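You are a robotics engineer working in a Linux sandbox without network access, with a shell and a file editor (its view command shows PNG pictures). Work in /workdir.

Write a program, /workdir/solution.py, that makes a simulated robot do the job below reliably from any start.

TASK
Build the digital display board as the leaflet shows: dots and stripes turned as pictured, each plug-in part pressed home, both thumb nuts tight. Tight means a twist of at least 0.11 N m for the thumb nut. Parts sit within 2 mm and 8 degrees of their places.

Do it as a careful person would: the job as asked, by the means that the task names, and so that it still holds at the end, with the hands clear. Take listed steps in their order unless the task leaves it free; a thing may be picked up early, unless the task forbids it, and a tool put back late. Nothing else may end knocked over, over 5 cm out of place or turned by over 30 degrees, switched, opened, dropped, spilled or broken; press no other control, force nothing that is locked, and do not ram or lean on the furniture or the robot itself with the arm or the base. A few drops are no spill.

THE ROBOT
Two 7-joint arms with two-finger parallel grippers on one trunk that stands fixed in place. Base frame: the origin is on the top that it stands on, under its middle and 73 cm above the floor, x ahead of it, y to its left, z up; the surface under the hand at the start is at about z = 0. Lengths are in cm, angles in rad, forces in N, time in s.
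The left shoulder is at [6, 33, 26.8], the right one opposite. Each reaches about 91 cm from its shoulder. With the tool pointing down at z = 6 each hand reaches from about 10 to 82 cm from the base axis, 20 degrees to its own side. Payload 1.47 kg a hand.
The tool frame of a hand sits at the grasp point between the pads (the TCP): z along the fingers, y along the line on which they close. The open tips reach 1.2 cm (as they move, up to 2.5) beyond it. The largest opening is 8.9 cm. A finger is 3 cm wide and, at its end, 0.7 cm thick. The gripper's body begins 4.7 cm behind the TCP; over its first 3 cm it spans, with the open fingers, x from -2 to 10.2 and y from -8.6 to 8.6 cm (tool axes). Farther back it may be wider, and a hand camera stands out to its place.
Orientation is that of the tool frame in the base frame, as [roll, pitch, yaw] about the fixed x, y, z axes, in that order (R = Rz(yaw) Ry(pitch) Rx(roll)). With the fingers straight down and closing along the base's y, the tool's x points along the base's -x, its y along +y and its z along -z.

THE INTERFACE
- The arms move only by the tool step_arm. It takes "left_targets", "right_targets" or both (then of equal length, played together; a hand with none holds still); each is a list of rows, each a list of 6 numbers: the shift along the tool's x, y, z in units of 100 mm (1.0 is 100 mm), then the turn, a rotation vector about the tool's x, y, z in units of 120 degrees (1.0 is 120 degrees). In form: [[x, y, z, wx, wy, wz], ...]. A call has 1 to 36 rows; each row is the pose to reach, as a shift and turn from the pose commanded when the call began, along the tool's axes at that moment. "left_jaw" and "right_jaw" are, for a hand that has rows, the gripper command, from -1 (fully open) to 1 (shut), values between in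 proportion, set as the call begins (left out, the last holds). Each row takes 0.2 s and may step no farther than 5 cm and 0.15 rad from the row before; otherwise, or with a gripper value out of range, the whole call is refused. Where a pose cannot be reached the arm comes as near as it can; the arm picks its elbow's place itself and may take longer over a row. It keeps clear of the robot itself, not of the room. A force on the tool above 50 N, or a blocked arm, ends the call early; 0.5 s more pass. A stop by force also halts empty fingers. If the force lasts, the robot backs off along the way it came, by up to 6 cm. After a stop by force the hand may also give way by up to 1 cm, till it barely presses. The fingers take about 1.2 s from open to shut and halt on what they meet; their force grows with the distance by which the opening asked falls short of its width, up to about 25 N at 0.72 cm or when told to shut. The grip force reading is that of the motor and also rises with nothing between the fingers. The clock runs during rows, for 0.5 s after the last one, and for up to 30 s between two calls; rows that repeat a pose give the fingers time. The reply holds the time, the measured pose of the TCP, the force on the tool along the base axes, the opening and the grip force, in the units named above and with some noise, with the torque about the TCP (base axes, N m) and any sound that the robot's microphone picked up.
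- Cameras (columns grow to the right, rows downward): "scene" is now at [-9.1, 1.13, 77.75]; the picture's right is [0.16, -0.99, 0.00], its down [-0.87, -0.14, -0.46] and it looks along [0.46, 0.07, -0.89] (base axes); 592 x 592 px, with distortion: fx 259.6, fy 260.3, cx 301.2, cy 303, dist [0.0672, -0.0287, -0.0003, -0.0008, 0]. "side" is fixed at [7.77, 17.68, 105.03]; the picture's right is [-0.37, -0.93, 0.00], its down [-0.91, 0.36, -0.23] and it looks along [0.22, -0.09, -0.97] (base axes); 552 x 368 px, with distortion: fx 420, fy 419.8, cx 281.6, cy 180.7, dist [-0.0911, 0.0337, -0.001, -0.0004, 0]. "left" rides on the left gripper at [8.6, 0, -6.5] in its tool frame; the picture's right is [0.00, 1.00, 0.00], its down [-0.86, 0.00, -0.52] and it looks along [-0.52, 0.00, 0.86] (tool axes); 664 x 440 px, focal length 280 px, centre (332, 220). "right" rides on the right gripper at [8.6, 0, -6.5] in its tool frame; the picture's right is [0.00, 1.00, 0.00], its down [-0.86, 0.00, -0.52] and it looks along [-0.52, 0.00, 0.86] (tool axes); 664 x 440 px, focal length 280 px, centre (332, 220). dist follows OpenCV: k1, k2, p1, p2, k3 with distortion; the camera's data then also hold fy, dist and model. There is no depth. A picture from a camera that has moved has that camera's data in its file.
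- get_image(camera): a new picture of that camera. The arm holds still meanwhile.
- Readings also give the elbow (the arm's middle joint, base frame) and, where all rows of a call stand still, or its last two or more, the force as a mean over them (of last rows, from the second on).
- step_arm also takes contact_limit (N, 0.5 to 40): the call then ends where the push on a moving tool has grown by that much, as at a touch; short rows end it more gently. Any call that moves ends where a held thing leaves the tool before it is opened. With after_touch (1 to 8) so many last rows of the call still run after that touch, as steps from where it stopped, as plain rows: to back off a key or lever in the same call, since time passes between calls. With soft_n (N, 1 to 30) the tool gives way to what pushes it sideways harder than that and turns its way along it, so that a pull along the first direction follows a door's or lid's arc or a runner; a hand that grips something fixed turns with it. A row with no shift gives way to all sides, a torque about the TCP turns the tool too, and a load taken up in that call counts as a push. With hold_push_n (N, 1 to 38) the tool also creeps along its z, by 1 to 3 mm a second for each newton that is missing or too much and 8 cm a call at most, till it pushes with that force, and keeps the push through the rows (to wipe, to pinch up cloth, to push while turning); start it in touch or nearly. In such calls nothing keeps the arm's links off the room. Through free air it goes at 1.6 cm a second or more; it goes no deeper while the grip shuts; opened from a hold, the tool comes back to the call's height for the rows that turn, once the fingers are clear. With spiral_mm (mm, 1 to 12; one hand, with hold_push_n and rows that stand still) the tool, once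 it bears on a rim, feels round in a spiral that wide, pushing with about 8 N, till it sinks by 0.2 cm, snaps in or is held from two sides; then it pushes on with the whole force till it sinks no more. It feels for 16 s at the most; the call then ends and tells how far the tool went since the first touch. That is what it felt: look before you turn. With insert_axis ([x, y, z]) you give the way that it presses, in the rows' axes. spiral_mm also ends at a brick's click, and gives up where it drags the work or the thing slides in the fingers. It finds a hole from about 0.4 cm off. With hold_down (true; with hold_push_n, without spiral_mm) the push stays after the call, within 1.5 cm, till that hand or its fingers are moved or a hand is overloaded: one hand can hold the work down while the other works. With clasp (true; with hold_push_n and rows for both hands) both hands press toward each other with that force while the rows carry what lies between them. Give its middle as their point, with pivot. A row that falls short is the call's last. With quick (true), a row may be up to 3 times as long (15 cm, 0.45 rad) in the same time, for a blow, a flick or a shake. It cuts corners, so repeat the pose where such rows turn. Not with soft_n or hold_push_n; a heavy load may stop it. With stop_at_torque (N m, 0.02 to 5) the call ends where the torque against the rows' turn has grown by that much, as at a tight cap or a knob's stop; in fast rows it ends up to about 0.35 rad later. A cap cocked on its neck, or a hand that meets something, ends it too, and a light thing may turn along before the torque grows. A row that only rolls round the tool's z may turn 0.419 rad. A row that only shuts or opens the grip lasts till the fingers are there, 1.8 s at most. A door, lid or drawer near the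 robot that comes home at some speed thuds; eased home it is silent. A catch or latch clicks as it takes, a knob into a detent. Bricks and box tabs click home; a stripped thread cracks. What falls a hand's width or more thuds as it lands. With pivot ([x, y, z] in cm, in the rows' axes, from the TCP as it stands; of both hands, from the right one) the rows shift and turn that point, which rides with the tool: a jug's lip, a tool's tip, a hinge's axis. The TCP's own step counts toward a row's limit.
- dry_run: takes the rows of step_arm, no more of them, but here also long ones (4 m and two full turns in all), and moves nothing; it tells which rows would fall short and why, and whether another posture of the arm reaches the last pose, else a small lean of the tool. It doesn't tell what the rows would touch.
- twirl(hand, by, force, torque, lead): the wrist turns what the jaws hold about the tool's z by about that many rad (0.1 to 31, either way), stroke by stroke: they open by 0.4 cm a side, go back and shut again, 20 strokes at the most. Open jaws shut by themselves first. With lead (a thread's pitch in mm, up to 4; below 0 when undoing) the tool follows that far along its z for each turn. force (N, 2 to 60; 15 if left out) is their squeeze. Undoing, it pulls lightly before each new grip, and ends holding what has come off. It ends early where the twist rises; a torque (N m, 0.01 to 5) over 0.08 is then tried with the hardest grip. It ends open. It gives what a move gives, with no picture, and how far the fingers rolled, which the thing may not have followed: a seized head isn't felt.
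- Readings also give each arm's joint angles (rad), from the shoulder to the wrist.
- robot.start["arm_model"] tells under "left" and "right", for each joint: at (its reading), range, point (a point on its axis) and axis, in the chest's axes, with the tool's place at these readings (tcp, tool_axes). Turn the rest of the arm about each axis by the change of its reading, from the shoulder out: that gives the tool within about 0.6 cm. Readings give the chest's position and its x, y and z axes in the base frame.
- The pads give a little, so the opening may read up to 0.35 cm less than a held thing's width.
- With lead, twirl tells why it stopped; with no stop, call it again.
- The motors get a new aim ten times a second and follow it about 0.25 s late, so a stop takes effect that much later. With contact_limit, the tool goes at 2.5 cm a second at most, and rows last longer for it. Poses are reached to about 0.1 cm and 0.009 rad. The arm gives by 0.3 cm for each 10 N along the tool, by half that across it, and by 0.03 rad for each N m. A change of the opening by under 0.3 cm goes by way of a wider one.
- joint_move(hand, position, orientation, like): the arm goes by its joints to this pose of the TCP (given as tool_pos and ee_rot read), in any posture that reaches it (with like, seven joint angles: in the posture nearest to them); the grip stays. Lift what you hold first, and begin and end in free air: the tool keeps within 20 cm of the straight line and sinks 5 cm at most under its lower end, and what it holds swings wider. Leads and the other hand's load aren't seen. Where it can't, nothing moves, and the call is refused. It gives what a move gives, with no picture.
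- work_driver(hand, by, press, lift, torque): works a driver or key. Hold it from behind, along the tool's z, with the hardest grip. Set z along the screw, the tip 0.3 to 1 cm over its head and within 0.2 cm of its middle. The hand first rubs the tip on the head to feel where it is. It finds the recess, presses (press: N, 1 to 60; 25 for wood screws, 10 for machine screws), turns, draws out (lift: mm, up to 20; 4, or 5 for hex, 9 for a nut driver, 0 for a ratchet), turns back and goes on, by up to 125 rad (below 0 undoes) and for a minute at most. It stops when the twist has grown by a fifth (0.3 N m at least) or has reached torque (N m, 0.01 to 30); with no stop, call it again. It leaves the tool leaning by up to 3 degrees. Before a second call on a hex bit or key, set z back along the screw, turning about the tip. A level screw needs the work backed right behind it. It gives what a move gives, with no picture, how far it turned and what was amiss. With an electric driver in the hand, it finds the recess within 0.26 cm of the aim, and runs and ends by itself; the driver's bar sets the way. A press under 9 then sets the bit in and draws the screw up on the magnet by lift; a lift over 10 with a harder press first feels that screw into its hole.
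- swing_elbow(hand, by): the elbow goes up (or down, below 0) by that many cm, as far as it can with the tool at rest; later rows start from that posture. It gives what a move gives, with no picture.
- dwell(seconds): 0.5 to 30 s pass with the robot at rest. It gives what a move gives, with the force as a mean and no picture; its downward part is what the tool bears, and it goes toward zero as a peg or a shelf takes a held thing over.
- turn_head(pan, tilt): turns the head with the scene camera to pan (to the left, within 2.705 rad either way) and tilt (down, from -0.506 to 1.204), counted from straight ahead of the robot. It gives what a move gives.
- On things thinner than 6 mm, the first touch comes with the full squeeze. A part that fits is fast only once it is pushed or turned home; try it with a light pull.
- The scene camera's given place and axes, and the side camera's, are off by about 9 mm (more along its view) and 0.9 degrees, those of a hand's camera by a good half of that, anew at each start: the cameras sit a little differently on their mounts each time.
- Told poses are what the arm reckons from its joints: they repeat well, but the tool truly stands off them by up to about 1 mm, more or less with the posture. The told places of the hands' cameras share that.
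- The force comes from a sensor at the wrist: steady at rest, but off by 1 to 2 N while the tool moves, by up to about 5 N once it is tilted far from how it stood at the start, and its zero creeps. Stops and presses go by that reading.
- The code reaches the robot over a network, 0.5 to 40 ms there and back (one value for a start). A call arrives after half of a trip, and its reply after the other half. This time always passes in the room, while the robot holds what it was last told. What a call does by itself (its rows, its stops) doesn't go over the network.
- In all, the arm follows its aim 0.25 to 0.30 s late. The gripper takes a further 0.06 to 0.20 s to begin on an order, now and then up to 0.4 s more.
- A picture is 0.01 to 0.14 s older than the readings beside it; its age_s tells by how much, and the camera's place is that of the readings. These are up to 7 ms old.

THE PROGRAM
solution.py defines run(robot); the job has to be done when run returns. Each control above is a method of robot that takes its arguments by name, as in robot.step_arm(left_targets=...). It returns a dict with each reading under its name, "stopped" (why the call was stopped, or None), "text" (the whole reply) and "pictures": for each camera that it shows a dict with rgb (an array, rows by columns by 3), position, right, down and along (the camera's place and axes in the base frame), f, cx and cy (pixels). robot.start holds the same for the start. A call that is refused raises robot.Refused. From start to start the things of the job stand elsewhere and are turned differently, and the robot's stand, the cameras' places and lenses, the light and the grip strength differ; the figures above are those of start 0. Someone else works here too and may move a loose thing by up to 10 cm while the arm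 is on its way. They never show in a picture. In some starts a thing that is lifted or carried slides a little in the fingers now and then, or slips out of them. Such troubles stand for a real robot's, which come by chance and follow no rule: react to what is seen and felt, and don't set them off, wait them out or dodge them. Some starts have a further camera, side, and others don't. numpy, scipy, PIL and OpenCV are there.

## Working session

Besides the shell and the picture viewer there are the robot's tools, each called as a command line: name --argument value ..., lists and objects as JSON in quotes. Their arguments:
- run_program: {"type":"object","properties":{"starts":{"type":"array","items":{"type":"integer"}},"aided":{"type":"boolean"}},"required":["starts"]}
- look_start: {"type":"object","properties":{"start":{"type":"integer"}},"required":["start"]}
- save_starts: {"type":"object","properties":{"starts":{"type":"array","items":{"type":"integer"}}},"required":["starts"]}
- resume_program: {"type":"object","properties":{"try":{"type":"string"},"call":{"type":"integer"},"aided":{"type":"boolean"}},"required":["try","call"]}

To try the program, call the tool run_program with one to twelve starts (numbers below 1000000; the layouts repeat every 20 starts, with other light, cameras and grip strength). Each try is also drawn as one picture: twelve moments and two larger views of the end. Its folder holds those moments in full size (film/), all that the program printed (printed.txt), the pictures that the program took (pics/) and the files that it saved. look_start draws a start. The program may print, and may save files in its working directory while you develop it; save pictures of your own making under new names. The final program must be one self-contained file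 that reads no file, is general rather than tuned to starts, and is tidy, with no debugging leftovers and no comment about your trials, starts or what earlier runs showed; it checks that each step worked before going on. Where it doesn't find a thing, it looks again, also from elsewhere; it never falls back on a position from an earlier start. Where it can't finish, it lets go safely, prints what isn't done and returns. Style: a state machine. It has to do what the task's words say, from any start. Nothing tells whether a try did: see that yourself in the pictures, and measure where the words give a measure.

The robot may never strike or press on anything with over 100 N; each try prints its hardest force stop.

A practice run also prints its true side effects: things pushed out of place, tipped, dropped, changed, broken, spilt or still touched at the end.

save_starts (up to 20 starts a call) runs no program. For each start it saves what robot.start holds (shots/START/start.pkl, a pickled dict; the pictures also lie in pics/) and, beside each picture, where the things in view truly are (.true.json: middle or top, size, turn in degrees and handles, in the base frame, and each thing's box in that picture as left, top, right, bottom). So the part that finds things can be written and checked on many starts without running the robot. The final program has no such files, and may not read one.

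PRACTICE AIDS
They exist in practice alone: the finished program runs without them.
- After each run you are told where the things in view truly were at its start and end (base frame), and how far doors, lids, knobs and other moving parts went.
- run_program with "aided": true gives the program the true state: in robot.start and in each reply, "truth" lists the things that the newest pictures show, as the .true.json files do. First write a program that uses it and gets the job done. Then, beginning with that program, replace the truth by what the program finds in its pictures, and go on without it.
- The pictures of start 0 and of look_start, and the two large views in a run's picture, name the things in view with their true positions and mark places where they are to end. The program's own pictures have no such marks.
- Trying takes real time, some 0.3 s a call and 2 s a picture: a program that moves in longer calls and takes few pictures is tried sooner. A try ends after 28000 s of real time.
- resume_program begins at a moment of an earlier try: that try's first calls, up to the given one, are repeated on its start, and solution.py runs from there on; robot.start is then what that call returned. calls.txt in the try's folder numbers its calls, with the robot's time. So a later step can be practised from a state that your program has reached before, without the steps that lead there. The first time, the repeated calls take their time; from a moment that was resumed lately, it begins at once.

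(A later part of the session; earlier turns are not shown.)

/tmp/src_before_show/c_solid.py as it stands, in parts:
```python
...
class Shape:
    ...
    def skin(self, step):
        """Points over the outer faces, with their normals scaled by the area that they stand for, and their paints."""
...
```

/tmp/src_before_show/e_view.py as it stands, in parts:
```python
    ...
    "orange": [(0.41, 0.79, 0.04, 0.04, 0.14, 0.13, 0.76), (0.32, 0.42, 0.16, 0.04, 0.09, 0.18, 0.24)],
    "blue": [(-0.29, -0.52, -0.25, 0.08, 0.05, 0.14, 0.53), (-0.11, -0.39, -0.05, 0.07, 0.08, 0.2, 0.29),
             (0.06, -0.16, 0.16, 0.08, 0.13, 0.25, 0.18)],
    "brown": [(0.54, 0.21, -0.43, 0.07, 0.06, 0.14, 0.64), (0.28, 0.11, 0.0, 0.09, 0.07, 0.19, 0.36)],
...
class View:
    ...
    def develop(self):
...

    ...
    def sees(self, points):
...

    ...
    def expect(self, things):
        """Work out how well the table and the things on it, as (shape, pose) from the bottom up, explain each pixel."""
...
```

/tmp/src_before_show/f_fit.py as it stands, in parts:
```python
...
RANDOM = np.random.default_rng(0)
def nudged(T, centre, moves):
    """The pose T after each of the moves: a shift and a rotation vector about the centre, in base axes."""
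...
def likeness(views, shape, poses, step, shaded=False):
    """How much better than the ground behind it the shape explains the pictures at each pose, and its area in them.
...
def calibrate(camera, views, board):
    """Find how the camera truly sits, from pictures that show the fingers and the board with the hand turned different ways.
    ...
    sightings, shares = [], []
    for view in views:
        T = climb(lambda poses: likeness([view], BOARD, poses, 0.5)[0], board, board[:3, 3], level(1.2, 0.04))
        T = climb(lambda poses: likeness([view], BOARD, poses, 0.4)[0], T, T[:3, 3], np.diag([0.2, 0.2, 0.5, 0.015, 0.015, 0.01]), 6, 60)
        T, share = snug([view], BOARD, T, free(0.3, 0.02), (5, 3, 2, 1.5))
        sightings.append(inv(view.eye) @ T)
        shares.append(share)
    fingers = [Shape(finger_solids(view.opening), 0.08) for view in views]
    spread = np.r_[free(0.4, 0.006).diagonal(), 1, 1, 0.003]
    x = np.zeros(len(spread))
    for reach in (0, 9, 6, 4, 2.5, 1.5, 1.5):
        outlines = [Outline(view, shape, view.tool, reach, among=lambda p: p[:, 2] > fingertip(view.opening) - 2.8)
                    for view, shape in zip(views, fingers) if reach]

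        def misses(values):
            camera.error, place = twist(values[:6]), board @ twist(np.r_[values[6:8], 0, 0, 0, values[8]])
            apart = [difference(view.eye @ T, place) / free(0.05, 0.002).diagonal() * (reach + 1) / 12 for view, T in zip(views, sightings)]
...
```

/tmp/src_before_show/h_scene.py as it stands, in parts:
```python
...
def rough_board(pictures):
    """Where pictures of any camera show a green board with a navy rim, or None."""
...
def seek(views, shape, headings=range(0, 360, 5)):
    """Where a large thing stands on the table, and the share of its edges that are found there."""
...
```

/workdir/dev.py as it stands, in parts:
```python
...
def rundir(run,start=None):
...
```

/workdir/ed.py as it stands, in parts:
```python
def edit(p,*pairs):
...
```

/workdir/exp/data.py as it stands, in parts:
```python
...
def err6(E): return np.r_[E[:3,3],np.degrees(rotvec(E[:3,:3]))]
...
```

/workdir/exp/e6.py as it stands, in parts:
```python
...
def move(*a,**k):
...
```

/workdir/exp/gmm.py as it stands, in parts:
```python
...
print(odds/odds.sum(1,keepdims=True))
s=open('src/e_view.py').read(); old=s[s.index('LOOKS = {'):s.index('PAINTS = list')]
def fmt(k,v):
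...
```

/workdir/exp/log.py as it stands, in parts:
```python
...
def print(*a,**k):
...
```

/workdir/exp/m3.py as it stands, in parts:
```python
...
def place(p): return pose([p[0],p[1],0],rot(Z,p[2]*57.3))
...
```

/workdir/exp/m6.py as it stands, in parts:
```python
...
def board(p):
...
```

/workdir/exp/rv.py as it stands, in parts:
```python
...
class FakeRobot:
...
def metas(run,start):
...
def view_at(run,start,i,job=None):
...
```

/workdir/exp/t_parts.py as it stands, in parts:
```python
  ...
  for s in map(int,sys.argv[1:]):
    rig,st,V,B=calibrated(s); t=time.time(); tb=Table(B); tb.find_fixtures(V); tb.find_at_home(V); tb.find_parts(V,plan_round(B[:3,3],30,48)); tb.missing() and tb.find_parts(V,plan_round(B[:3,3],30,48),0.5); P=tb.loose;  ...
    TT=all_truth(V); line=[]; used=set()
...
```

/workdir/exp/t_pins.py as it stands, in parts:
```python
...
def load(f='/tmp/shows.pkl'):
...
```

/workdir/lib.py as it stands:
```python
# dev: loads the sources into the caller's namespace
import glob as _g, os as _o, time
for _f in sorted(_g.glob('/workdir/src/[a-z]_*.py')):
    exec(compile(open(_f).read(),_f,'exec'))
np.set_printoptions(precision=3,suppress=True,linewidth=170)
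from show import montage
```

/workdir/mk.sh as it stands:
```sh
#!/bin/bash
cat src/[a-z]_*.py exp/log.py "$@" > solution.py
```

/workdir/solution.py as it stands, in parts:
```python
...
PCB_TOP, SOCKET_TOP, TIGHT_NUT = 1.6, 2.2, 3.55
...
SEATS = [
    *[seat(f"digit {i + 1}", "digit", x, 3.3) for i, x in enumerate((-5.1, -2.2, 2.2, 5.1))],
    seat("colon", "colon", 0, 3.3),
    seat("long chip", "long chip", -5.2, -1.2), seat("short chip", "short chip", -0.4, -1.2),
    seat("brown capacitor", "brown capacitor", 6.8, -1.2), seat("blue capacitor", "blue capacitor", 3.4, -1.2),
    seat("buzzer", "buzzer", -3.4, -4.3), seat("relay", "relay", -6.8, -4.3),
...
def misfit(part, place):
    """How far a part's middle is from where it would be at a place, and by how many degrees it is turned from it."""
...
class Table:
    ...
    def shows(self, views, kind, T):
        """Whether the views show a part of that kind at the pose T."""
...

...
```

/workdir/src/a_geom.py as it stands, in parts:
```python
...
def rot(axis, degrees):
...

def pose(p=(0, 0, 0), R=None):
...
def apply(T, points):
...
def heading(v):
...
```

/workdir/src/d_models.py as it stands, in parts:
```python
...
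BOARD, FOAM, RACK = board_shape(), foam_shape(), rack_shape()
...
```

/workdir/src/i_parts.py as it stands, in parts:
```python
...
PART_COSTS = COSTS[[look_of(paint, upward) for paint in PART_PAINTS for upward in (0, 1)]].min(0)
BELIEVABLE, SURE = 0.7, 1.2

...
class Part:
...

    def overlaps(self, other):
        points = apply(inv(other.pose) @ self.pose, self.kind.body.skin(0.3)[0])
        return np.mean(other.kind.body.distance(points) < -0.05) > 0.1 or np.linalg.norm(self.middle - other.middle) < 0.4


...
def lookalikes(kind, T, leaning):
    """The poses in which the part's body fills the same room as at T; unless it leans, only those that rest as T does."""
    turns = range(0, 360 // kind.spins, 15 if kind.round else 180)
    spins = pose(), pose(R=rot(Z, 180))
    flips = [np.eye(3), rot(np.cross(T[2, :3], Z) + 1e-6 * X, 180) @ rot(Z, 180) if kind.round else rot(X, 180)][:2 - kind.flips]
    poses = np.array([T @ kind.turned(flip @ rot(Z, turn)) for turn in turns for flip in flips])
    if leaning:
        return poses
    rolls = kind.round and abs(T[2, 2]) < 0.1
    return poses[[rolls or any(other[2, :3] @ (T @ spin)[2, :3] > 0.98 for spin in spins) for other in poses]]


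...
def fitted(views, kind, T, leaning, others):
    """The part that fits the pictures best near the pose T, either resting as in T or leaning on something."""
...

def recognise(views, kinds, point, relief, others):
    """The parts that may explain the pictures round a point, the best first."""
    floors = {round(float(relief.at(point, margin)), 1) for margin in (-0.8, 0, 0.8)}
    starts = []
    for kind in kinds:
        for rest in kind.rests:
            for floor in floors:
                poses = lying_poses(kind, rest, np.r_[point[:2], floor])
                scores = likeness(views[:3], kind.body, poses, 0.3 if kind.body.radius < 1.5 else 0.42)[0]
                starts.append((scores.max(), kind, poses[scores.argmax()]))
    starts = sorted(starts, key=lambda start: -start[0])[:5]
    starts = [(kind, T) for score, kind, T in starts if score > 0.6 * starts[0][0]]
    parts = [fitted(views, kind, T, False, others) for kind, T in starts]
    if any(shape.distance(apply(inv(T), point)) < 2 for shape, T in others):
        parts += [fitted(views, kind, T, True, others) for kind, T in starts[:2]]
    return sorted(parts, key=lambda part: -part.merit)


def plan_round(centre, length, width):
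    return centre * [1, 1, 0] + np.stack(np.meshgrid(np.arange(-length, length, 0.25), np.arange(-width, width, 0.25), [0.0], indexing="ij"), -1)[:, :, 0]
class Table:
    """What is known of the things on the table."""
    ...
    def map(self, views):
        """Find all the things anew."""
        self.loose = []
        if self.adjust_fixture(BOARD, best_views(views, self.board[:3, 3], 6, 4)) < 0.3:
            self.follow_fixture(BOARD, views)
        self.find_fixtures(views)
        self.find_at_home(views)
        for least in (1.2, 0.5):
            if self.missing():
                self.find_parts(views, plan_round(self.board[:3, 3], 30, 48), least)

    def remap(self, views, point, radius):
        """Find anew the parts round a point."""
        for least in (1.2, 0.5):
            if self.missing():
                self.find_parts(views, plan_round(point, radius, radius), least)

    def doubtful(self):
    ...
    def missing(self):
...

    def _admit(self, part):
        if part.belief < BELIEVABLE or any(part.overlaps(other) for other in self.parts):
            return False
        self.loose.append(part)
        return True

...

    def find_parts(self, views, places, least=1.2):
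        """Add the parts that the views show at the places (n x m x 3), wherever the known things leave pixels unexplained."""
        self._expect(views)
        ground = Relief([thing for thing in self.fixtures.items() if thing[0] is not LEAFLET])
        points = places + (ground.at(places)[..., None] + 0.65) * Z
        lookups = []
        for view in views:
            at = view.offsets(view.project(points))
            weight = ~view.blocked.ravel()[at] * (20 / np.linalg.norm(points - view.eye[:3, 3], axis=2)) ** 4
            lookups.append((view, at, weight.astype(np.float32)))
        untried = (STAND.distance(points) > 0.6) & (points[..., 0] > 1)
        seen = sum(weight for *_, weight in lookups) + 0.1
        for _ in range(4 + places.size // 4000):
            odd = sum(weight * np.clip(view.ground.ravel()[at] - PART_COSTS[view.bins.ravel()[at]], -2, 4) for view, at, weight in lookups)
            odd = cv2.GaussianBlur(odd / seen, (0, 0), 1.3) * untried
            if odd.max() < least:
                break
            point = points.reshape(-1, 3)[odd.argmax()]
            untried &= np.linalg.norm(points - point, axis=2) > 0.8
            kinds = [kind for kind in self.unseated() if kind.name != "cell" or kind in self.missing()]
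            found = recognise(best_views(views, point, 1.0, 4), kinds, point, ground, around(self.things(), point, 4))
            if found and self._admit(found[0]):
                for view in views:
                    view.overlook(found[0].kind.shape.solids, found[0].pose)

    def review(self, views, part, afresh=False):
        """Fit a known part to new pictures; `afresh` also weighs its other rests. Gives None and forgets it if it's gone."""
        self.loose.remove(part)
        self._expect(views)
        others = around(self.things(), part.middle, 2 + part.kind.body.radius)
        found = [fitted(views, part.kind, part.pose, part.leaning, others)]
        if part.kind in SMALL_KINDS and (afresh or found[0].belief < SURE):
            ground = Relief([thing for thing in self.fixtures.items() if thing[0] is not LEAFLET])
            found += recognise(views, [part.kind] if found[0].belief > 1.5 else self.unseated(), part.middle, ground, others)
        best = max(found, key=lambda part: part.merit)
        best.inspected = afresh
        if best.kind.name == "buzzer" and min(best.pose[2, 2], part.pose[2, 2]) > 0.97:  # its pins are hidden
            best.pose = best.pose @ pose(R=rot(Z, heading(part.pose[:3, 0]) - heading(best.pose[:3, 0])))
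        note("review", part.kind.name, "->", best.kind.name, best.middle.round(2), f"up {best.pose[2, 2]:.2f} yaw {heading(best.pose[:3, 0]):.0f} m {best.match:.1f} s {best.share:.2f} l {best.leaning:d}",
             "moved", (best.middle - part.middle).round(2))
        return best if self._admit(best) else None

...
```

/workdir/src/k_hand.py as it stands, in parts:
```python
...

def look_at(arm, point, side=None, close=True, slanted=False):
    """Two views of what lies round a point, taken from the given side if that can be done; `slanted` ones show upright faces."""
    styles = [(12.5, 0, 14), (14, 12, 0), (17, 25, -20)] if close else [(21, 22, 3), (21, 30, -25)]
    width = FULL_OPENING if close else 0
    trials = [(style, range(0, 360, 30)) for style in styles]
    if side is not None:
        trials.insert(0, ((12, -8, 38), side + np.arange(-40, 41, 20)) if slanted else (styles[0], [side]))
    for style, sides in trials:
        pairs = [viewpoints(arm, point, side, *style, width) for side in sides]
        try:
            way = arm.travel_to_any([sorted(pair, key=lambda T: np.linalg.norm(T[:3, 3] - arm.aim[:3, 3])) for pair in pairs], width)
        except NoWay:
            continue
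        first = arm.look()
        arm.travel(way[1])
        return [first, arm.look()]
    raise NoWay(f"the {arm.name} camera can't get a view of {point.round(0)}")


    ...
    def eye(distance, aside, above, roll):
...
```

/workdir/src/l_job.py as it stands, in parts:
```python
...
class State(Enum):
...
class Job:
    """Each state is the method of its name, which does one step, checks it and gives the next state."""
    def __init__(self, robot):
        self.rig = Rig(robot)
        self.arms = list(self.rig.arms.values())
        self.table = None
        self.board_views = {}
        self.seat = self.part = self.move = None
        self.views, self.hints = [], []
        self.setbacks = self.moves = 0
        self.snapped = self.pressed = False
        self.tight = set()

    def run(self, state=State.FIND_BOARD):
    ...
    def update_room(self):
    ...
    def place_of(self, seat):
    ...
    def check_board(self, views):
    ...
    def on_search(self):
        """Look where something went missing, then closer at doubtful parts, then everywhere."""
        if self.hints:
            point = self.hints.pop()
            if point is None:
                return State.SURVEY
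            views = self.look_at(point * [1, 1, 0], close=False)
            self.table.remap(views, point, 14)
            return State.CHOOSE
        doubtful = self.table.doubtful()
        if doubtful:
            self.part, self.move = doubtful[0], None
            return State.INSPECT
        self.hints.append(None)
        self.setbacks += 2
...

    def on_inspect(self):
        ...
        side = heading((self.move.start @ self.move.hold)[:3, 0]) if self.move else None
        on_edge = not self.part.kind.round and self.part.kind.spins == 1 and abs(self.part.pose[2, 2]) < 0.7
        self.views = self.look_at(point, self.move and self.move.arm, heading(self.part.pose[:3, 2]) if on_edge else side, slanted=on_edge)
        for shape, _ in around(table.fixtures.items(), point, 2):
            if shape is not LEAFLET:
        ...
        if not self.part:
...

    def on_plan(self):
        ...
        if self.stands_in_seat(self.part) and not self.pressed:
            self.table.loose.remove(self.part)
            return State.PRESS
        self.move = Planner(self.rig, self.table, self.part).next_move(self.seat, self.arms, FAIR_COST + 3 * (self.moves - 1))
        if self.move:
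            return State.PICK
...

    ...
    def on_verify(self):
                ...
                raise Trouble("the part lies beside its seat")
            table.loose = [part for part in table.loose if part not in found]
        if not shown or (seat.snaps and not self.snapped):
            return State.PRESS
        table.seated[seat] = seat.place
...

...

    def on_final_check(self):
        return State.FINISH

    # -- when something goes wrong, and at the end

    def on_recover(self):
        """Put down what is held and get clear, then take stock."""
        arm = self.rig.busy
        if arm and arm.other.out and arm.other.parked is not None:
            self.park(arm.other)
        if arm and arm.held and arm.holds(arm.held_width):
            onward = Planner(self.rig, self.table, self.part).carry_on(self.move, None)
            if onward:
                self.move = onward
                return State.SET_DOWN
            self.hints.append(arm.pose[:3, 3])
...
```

View /workdir/v/m.png

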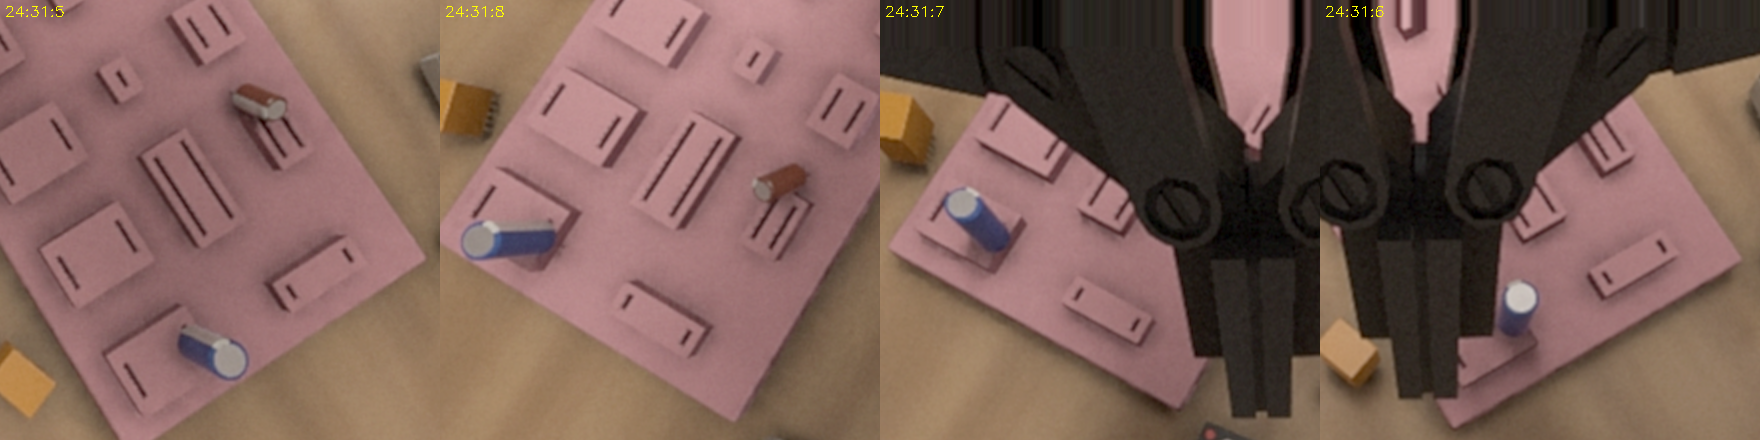

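```bash
cd /workdir; grep -h calibrated runs/02[34]_start*/log.txt runs/019*/log.txt | awk '{print $(NF-2),$(NF-3)}' | tr '\n' ';' | cut -c1-900; echo; python3 - <<'E'
import json,glob
ys=set()
for f in glob.glob('/workdir/shots/*/pics/*scene*.true.json')+glob.glob('/workdir/shots/*/*scene*.true.json'):
    d=json.load(open(f)); d=d if isinstance(d,list) else d.get('things',d)
    for t in d:
        if 'board' in t['name'] or 'fixture' in t['name']: ys.add((t['name'],t.get('yaw')))
print(ys)
E
cat src/h_scene.py | head -50
```

```text
-90.16 -2.71];-90.03 -2.72];-90.24 2.19];-90.09 2.27];-90.06 -2.74];-89.95 ];-91.75 -7.71];-91.22 -7.81];-90.17 -2.75];-90.04 -2.71];-90.51 2.22];-90.15 2.28];-91.32 -2.76];-90.48 -2.74];-89.63 -7.76];-89.88 -7.79];-91.35 2.25];-90.73 2.25];[-0.06 -89.78;-89.85 -2.69];-90.1 -12.74];[-0.02 -89.97;-89.97 2.29];-90.1 2.34];

set()

# ----------------------------------------------------------------------------
# Finding the fixtures
# ----------------------------------------------------------------------------

FACING_ROBOT = rot(Z, -90)
PLAN_STEP = 0.5
PLAN = np.stack(np.meshgrid(np.arange(-5, 70, PLAN_STEP), np.arange(-65, 60, PLAN_STEP), [0.0], indexing="ij"), -1)[:, :, 0]


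def rough_board(pictures):
    """Where pictures of any camera show a green board with a navy rim, or None."""
    green, navy, bare = np.zeros((3, *PLAN.shape[:2]), np.float32)
    for picture in pictures:
        local = apply(inv(told_pose(picture)), PLAN + 1.3 * Z)
        flat = local[..., :2] / np.maximum(local[..., 2:], 1)
        square = np.sum(flat ** 2, -1, keepdims=True)
        k1, k2 = picture.get("dist", (0, 0))[:2]
        pixels = flat * (1 + k1 * square + k2 * square ** 2) * picture["f"] + [picture["cx"], picture["cy"]]
        pixels = np.where((square < 2.2) & (local[..., 2:] > 1), pixels, -9).astype(np.float32)
        colour = log_colour(np.asarray(picture["rgb"]))
        a, b = cv2.split(cv2.remap(colour[..., :2] - colour_cast(colour), pixels, None, cv2.INTER_LINEAR))
        green += (a < -0.15) & (b > 0.05)
        navy += (a < -0.08) & (b < -0.15)
        bare += (a > 0.13) & (b > 0.18)

    def within(layer, length, width):
        size = int(length / PLAN_STEP) | 1, int(width / PLAN_STEP) | 1
        return cv2.boxFilter(layer, -1, size, normalize=False, borderType=cv2.BORDER_CONSTANT) * PLAN_STEP ** 2

    score = (2 * within(green, 19, 12) - within(green, 29, 20) + 2 * (within(navy, 24, 14) - within(navy, 17, 10))
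             - within(bare, 22, 12))
    return pose(PLAN.reshape(-1, 3)[score.argmax()], FACING_ROBOT) if score.max() > 25 else None


def evidence(views, paint, z):
    """For each point of the plan at the height z, how much better the paint explains it than what is known so far."""
    total, count = np.zeros((2, *PLAN.shape[:2]), np.float32)
    for view in views:
        at = view.offsets(view.project(PLAN + z * Z))
        bins = view.bins.ravel()[at]
        weight = (bins != BLIND) * (20 / np.linalg.norm(PLAN - view.eye[:3, 3], axis=2)) ** 4
        total += weight * (view.ground.ravel()[at] - COSTS[look_of(paint, 1), bins])
        count += weight
    return total / (count + 0.05)


def seek(views, shape, headings=range(0, 360, 5)):
    """Where a large thing stands on the table, and the share of its edges that are found there."""
    points, areas, paints = shape.skin(0.5)
```

```bash
cd /workdir; cat > exp/t_cal2.py <<'E'
from rv import *
import lib,sys
def raw(run,start):
    st=pickle.load(open(rundir(run,start)+'/start.pkl','rb')); job=Job(FakeRobot(st)); job.table=Table(pose([30,0,0])); job.update_room()
    M=metas(run,start); out={}
    for i,m in enumerate(M):
        if m['tag'].startswith('CALIB'): out.setdefault(m['cam'],[]).append(view_at(run,start,i,job)[1])
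    return job,out,rough_board(st['pictures'].values())
if __name__=='__main__':
  for a in sys.argv[1:]:
    run,start=map(int,a.split(':')); job,VV,rough=raw(run,start); line=f'{a}'
    for name,V in VV.items():
        cam=job.rig.arms[name].camera; res=[]
        for mode in (0,1):
            cam.error=np.eye(4)
            for v in V: v.develop(); v.expect([])
            if not mode: b0=seek(V[:4],BOARD,range(-120,-59,5))[0]
            use=V[:4]+([v for v in V[4:] if v.sees(apply(b0,BOARD.skin(1.0)[0])).mean()>0.6] if mode else [])
            t=time.time(); B,share=calibrate(cam,use,b0); res.append(f'{len(use)}v {heading(B[:3,0])+90:+.2f} s{share:.2f} {err6(cam.error)[3:].round(1)}')
        line+=f' | {name[0]} seek {heading(b0[:3,0])+90:+.1f} '+' ; '.join(res)
    print(line,flush=True)
E
sed -i 's/spread = np.r_\[free(0.4, 0.006).diagonal(), 1, 1, 0.003\]/spread = np.r_[free(0.4, 0.006).diagonal(), 1, 1, 0.04]/' src/f_fit.py
(./py exp/t_cal2.py 24:29 24:30 24:31 23:24 23:25 23:26 > /tmp/o1 2>&1 &  ./py exp/t_cal2.py 24:32 24:33 24:34 23:27 23:28 23:80 > /tmp/o2 2>&1; wait); cat /tmp/o1 /tmp/o2
```

```text
24:29 | l seek -2.3 4v +0.00 s0.77 [0.2 0.3 0.1] ; 5v +0.07 s0.79 [0.2 0.4 0. ] | r seek -0.6 4v +0.06 s0.79 [ 0.2 -0.3 -0.2] ; 5v +0.00 s0.79 [ 0.2 -0.4 -0.1]
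24:30 | l seek +1.0 4v +0.03 s0.81 [-0.2  0.1 -0.5] ; 5v +0.10 s0.81 [-0.2  0.2 -0.6] | r seek -3.7 4v -0.05 s0.74 [-0.5  0.1  0.1] ; 5v -0.14 s0.74 [-0.5 -0.   0.2]
24:31 | l seek -2.2 4v +0.02 s0.77 [-0.2 -0.3  0.7] ; 5v +0.08 s0.77 [-0.2 -0.2  0.7] | r seek -0.3 4v +0.06 s0.80 [-0.2 -0.2 -0. ] ; 5v +0.00 s0.80 [-0.2 -0.3  0. ]
23:24 | l seek -0.4 4v -0.03 s0.78 [-0.  -0.  -0.3] ; 6v +0.05 s0.78 [-0.   0.1 -0.3] | r seek -0.4 4v +0.03 s0.79 [ 0.4 -0.2  0.3] ; 6v -0.01 s0.82 [ 0.4 -0.3  0.3]
23:25 | l seek -0.3 4v -0.19 s0.76 [-0.5  0.6  0.1] ; 5v -0.06 s0.77 [-0.5  0.7  0.1] | r seek -0.4 4v +0.00 s0.79 [ 0.2 -0.4  0. ] ; 5v -0.09 s0.79 [ 0.2 -0.5  0.1]
23:26 | l seek -0.3 4v +0.03 s0.74 [-0.1 -0.3  0.1] ; 5v +0.13 s0.74 [-0.1 -0.2  0.1] | r seek +0.9 4v +0.11 s0.78 [-0.4 -0.3  0.6] ; 5v +0.01 s0.78 [-0.4 -0.4  0.7]
24:32 | l seek +0.4 4v +0.02 s0.80 [ 0.2 -0.4  0.5] ; 6v +0.07 s0.81 [ 0.2 -0.3  0.5] | r seek +3.5 4v +0.12 s0.80 [-0.5 -0.1  0.2] ; 5v +0.07 s0.81 [-0.5 -0.1  0.2]
24:33 | l seek -0.5 4v -0.03 s0.80 [ 0.6 -0.1 -0. ] ; 5v +0.06 s0.81 [ 0.6  0.  -0.1] | r seek -0.7 4v +0.09 s0.79 [-0.1  0.3  0.1] ; 4v +0.09 s0.78 [-0.1  0.3  0.1]
24:34 | l seek +0.0 4v -0.04 s0.78 [-0.  -0.2 -0.4] ; 5v +0.05 s0.79 [-0.  -0.1 -0.4] | r seek -0.1 4v -0.18 s0.77 [-0.2  0.2 -0. ] ; 5v -0.26 s0.78 [-0.2  0.   0. ]
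23:27 | l seek -2.8 4v -0.19 s0.80 [-0.4  0.1  0.1] ; 6v -0.01 s0.81 [-0.4  0.2 -0.1] | r seek -1.0 4v -0.03 s0.78 [-0.3 -0.1 -0.1] ; 5v +0.04 s0.79 [-0.3 -0.  -0.1]
23:28 | l seek -0.4 4v -0.01 s0.80 [ 0.3  0.3 -0.3] ; 5v +0.08 s0.80 [ 0.3  0.4 -0.3] | r seek +0.2 4v +0.02 s0.77 [ 0.2  0.2 -0.2] ; 5v -0.01 s0.78 [ 0.2  0.2 -0.2]
23:80 | l seek -1.0 4v -0.11 s0.76 [ 0.2 -0.1  0.1] ; 5v -0.03 s0.77 [0.2 0.  0.1] | r seek +1.1 4v +0.19 s0.81 [ 0.1 -0.3 -0.2] ; 5v +0.03 s0.81 [ 0.1 -0.4 -0.1]
```

```bash
cd /workdir; cat ed.py | head -30; python3 - <<'E'
import sys; sys.path.insert(0,'/workdir')
from ed import *
edit('src/e_view.py',('''    "blue": [(-0.29, -0.52, -0.25, 0.08, 0.05, 0.14, 0.53), (-0.11, -0.39, -0.05, 0.07, 0.08, 0.2, 0.29),
             (0.06, -0.16, 0.16, 0.08, 0.13, 0.25, 0.18)],''','''    "blue": [(-0.29, -0.52, -0.25, 0.08, 0.05, 0.14, 0.45), (-0.11, -0.39, -0.05, 0.07, 0.08, 0.2, 0.23),
             (0.06, -0.16, 0.16, 0.08, 0.13, 0.25, 0.14), (-0.02, -0.56, -0.15, 0.1, 0.07, 0.15, 0.18)],'''))
edit('src/i_parts.py',('''def recognise(views, kinds, point, relief, others):''','''def tumbled(views, part):
    """The best of many poses that are turned any way round about a part's middle."""
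    moves = np.c_[RANDOM.normal(0, 0.15, (900, 3)), Rotation.random(900, RANDOM).as_rotvec()]
    poses = nudged(part.pose, part.middle, moves)
    return poses[likeness(views, part.kind.body, poses, 0.25)[0].argmax()]


def recognise(views, kinds, point, relief, others):'''),
('''        parts += [fitted(views, kind, T, True, others) for kind, T in starts[:2]]
''','''        parts += [fitted(views, kind, T, True, others) for kind, T in starts[:2]]
        best = max(parts, key=lambda part: part.merit, default=None)
        if best and 0.25 < best.belief < 1.5:
            parts.append(fitted(views, best.kind, tumbled(views, best), True, others))
'''))
E
cat > /tmp/a.py <<'E'
from t_cal2 import *
import lib
job,VV,rough=raw(24,31)
for name,V in VV.items():
    for v in V: v.expect([])
    B,share=calibrate(job.rig.arms[name].camera,V[:4],seek(V[:4],BOARD,range(-120,-59,5))[0])
    for v in V: v.develop()
V=VV['left']+VV['right']; job.table=Table(B)
rec=lib.recognise
P=np.array([[37.3,33.9,2.5],[30.5,27.7,1.9]])
def r2(views,kinds,point,relief,others):
    f=rec(views,kinds,point,relief,others)
    if np.linalg.norm(P[:,:2]-point[:2],axis=1).min()<2.5: print(point.round(1),[V.index(v) for v in views],*[f"\n     {p.kind.name} {p.middle.round(1)} up {p.pose[2,2]:.2f} l{p.leaning:d} merit {p.merit:.0f} m {p.match:.1f} s {p.share:.2f}" for p in f[:3]])
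    return f
lib.recognise=r2
t=time.time(); job.table.map(V); print(time.time()-t)
print([(p.kind.name,round(p.belief,1)) for p in job.table.loose])
E
cp /tmp/a.py exp/t_31.py; ./py exp/t_31.py
```

```text
def edit(p,*pairs):
    p='/workdir/'+p; s=open(p).read()
    for a,b in pairs:
        assert s.count(a)>=1,(p,a)
        s=s.replace(a,b)
    open(p,'w').write(s)
def cut(p,a,b,new=''):
    """replace from a up to (not including) b"""
    p='/workdir/'+p; s=open(p).read(); i=s.index(a); j=s.index(b,i) if b else len(s)
    open(p,'w').write(s[:i]+new+s[j:])
[37.2 33.8  2.2] [5, 7, 8, 6] 
     blue capacitor [37.3 33.9  2.7] up 1.00 l1 merit 7408 m 2.8 s 0.65 
     blue capacitor [37.4 33.9  2.6] up 1.00 l0 merit 7282 m 2.7 s 0.54 
     blue capacitor [37.3 33.9  2.6] up 1.00 l1 merit 5788 m 2.6 s 0.49
[30.7 28.   1.6] [8, 5, 4, 1] 
     brown capacitor [30.5 27.8  2.1] up 0.88 l1 merit 3839 m 2.4 s 0.66 
     brown capacitor [30.5 27.8  2. ] up 0.40 l1 merit 2632 m 1.8 s 0.56 
     brown capacitor [30.5 27.8  2.1] up -0.00 l0 merit 2281 m 1.5 s 0.53
20.640488386154175
[('pane', np.float64(3.9)), ('fuse', np.float64(3.8)), ('cell', np.float64(3.3)), ('digit', np.float64(4.0)), ('colon', np.float64(4.6)), ('digit', np.float64(4.2)), ('digit', np.float64(4.4)), ('digit', np.float64(4.2)), ('long chip', np.float64(4.2)), ('relay', np.float64(3.2)), ('nut', np.float64(3.4)), ('yellow cap', np.float64(3.9)), ('short chip', np.float64(2.0)), ('buzzer', np.float64(4.3)), ('spacer', np.float64(4.3)), ('red cap', np.float64(3.5)), ('spacer', np.float64(4.5)), ('nut', np.float64(3.4)), ('blue capacitor', np.float64(1.8)), ('brown capacitor', np.float64(1.6))]
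```

```bash
cd /workdir; python3 - <<'E'
import sys; sys.path.insert(0,'/workdir')
from ed import *
edit('src/i_parts.py',('BELIEVABLE, SURE = 0.7, 1.2','POSSIBLE, BELIEVABLE, SURE = 0.4, 0.7, 1.2'),
('''        for least in (1.2, 0.5):
            if self.missing():
                self.find_parts(views, plan_round(self.board[:3, 3], 30, 48), least)

    def remap(self, views, point, radius):
        """Find anew the parts round a point."""
        for least in (1.2, 0.5):
            if self.missing():
                self.find_parts(views, plan_round(point, radius, radius), least)
''','''        self.find_missing(views, plan_round(self.board[:3, 3], 30, 48))

    def find_missing(self, views, places):
        for keen in (False, True):
            if self.missing():
                self.find_parts(views, places, keen)
'''),
('''    def _admit(self, part):
        if part.belief < BELIEVABLE or any(''','''    def _admit(self, part, keen=False):
        """Take a part into the map. `keen` accepts a poor likeness if such a part is missing."""
        least = POSSIBLE if keen and part.kind in self.missing() else BELIEVABLE
        if part.belief < least or any('''),
('def find_parts(self, views, places, least=1.2):','def find_parts(self, views, places, keen=False):'),
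('if odd.max() < least:','if odd.max() < (0.5 if keen else 1.2):'),
('if found and self._admit(found[0]):','if found and self._admit(found[0], keen):'),
('return best if self._admit(best) else None','return best if self._admit(best, keen=True) else None'),
('''    spins = pose(), pose(R=rot(Z, 180))
    flips''','''    spins = pose(), pose(R=rot(Z, 180))
    flips'''))
edit('src/l_job.py',('self.table.remap(views, point, 14)','self.table.find_missing(views, plan_round(point, 14, 14))'),
('''        on_edge = not self.part.kind.round and self.part.kind.spins == 1 and abs(self.part.pose[2, 2]) < 0.7
        self.views = self.look_at(point, self.move and self.move.arm, heading(self.part.pose[:3, 2]) if on_edge else side, slanted=on_edge)
''','''        self.views = self.look_at(point, self.move and self.move.arm, side, facing=self.part.telling_sides())
'''))
edit('src/i_parts.py',('''    def overlaps(self, other):''','''    def telling_sides(self):
        """For a part on its side, the headings of the faces that tell which way round it lies."""
        if abs(self.pose[2, 2]) > 0.7 or not self.kind.pins or (self.kind.spins > 1 and not self.kind.round):
            return []
        return [heading(self.pose[:3, 2]) + 180 * end for end in range(1 + self.kind.round)]

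    def overlaps(self, other):'''))
edit('src/k_hand.py',('''def look_at(arm, point, side=None, close=True, slanted=False):
    """Two views of what lies round a point, taken from the given side if that can be done; `slanted` ones show upright faces."""''',
'''def look_at(arm, point, side=None, close=True, facing=()):
    """Two views of what lies round a point; if that can be done, slanted ones of faces with the headings `facing`, or else from `side`."""'''),
('''        trials.insert(0, ((12, -8, 38), side + np.arange(-40, 41, 20)) if slanted else (styles[0], [side]))
''','''        trials.insert(0, (styles[0], [side]))
    if facing:
        trials.insert(0, ((12, -8, 38), [face + off for face in facing for off in range(-40, 41, 20)]))
'''))
edit('exp/t_parts.py',("tb.find_parts(V,plan_round(B[:3,3],30,48)); tb.missing() and tb.find_parts(V,plan_round(B[:3,3],30,48),0.5);","tb.find_missing(V,plan_round(B[:3,3],30,48));"))
E
(./py exp/t_parts.py 0 1 2 3 4 5 6 7 8 9 > /tmp/o1 2>&1 & ./py exp/t_parts.py 10 11 12 13 14 15 16 17 18 19 > /tmp/o2 2>&1; wait); cat /tmp/o1 /tmp/o2
```

```text
0 16 s min b1.3 | digit->digit d=0.3 t=0/40 y=103.0/-76 m=3.0 s=0.42 0  extra:  [2, 1, 1]
1 20 s min b2.0 | digit->digit d=0.1 t=17/0 y=116.0/-63 m=4.5 s=0.44 0  extra:  [2, 1, 1]
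2 17 s min b2.0 |   extra: short chip 25,27 m1.9 s0.41 [2, 1, 1]
3 14 s min b1.5 |   extra:  [2, 1, 1]
4 18 s min b1.9 |   extra:  [2, 1, 1]
5 19 s min b2.0 |   extra:  [2, 1, 1]
6 18 s min b2.6 |   extra:  [2, 1, 1]
7 23 s min b2.5 |   extra:  [2, 1, 1]
8 19 s min b2.6 |   extra:  [2, 1, 1]
9 19 s min b2.1 |   extra:  [2, 1, 1]
10 19 s min b1.4 |   extra:  [2, 1, 1]
11 18 s min b1.8 | blue capacitor->blue capacitor d=0.1 t=0/1 y=83.0/68 m=2.8 s=0.76 1 | brown capacitor->brown capacitor d=0.1 t=32/31 y=165.0/153 m=2.7 s=0.67 1  extra:  [2, 1, 1]
12 18 s min b1.9 |   extra:  [2, 1, 1]
13 18 s min b2.5 |   extra:  [2, 1, 1]
14 16 s min b2.3 |   extra:  [2, 1, 1]
15 21 s min b1.7 |   extra:  [2, 1, 1]
16 17 s min b2.1 |   extra:  [2, 1, 1]
17 60 s min b0.8 | long chip->long chip d=0.6 t=22/0 y=32.0/36 m=3.0 s=0.45 0  extra:  [2, 1, 1]
18 22 s min b2.4 |   extra:  [2, 1, 1]
19 21 s min b1.8 |   extra:  [2, 1, 1]
```

```bash
cd /workdir; python3 - <<'E'
import sys; sys.path.insert(0,'/workdir')
from ed import *
edit('src/l_job.py',('''            table.loose = [part for part in table.loose if part not in found]
''','''            table.loose = [part for part in table.loose if part not in found]
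            shown = any(abs(misfit(part, place)[0][2]) < 0.15 for part in found)
'''),
('''            self.table.loose.remove(self.part)
            return State.PRESS
''','''            self.table.loose.remove(self.part)
            self.snapped = False
            return State.VERIFY
'''),
('''    def on_final_check(self):
        return State.FINISH
''','''    def on_final_check(self):
        """Look over the board once more. A part in the open that doesn't show in its seat is checked again."""
        table = self.table
        views = self.look_at(apply(table.board, [0, -2.5, SOCKET_TOP]))
        self.check_board(views)
        for seat in SEATS:
            if seat not in self.checked and seat.place[1, 3] < 0:
                self.checked.add(seat)
                del table.seated[seat]
                if not table.shows(views, seat.kind, self.place_of(seat)):
                    self.seat, self.snapped, self.pressed = seat, False, False
                    return State.VERIFY
                table.seated[seat] = seat.place
        return State.FINISH
'''),('        self.tight = set()\n','        self.tight, self.checked = set(), set()\n'))
E
./mk.sh exp/o.py; python3 -c "import ast;ast.parse(open('solution.py').read())"; free -m
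```

```text
               total        used        free      shared  buff/cache   available
Mem:            3984         342        3219          13         656        3642
Swap:              0           0           0
```

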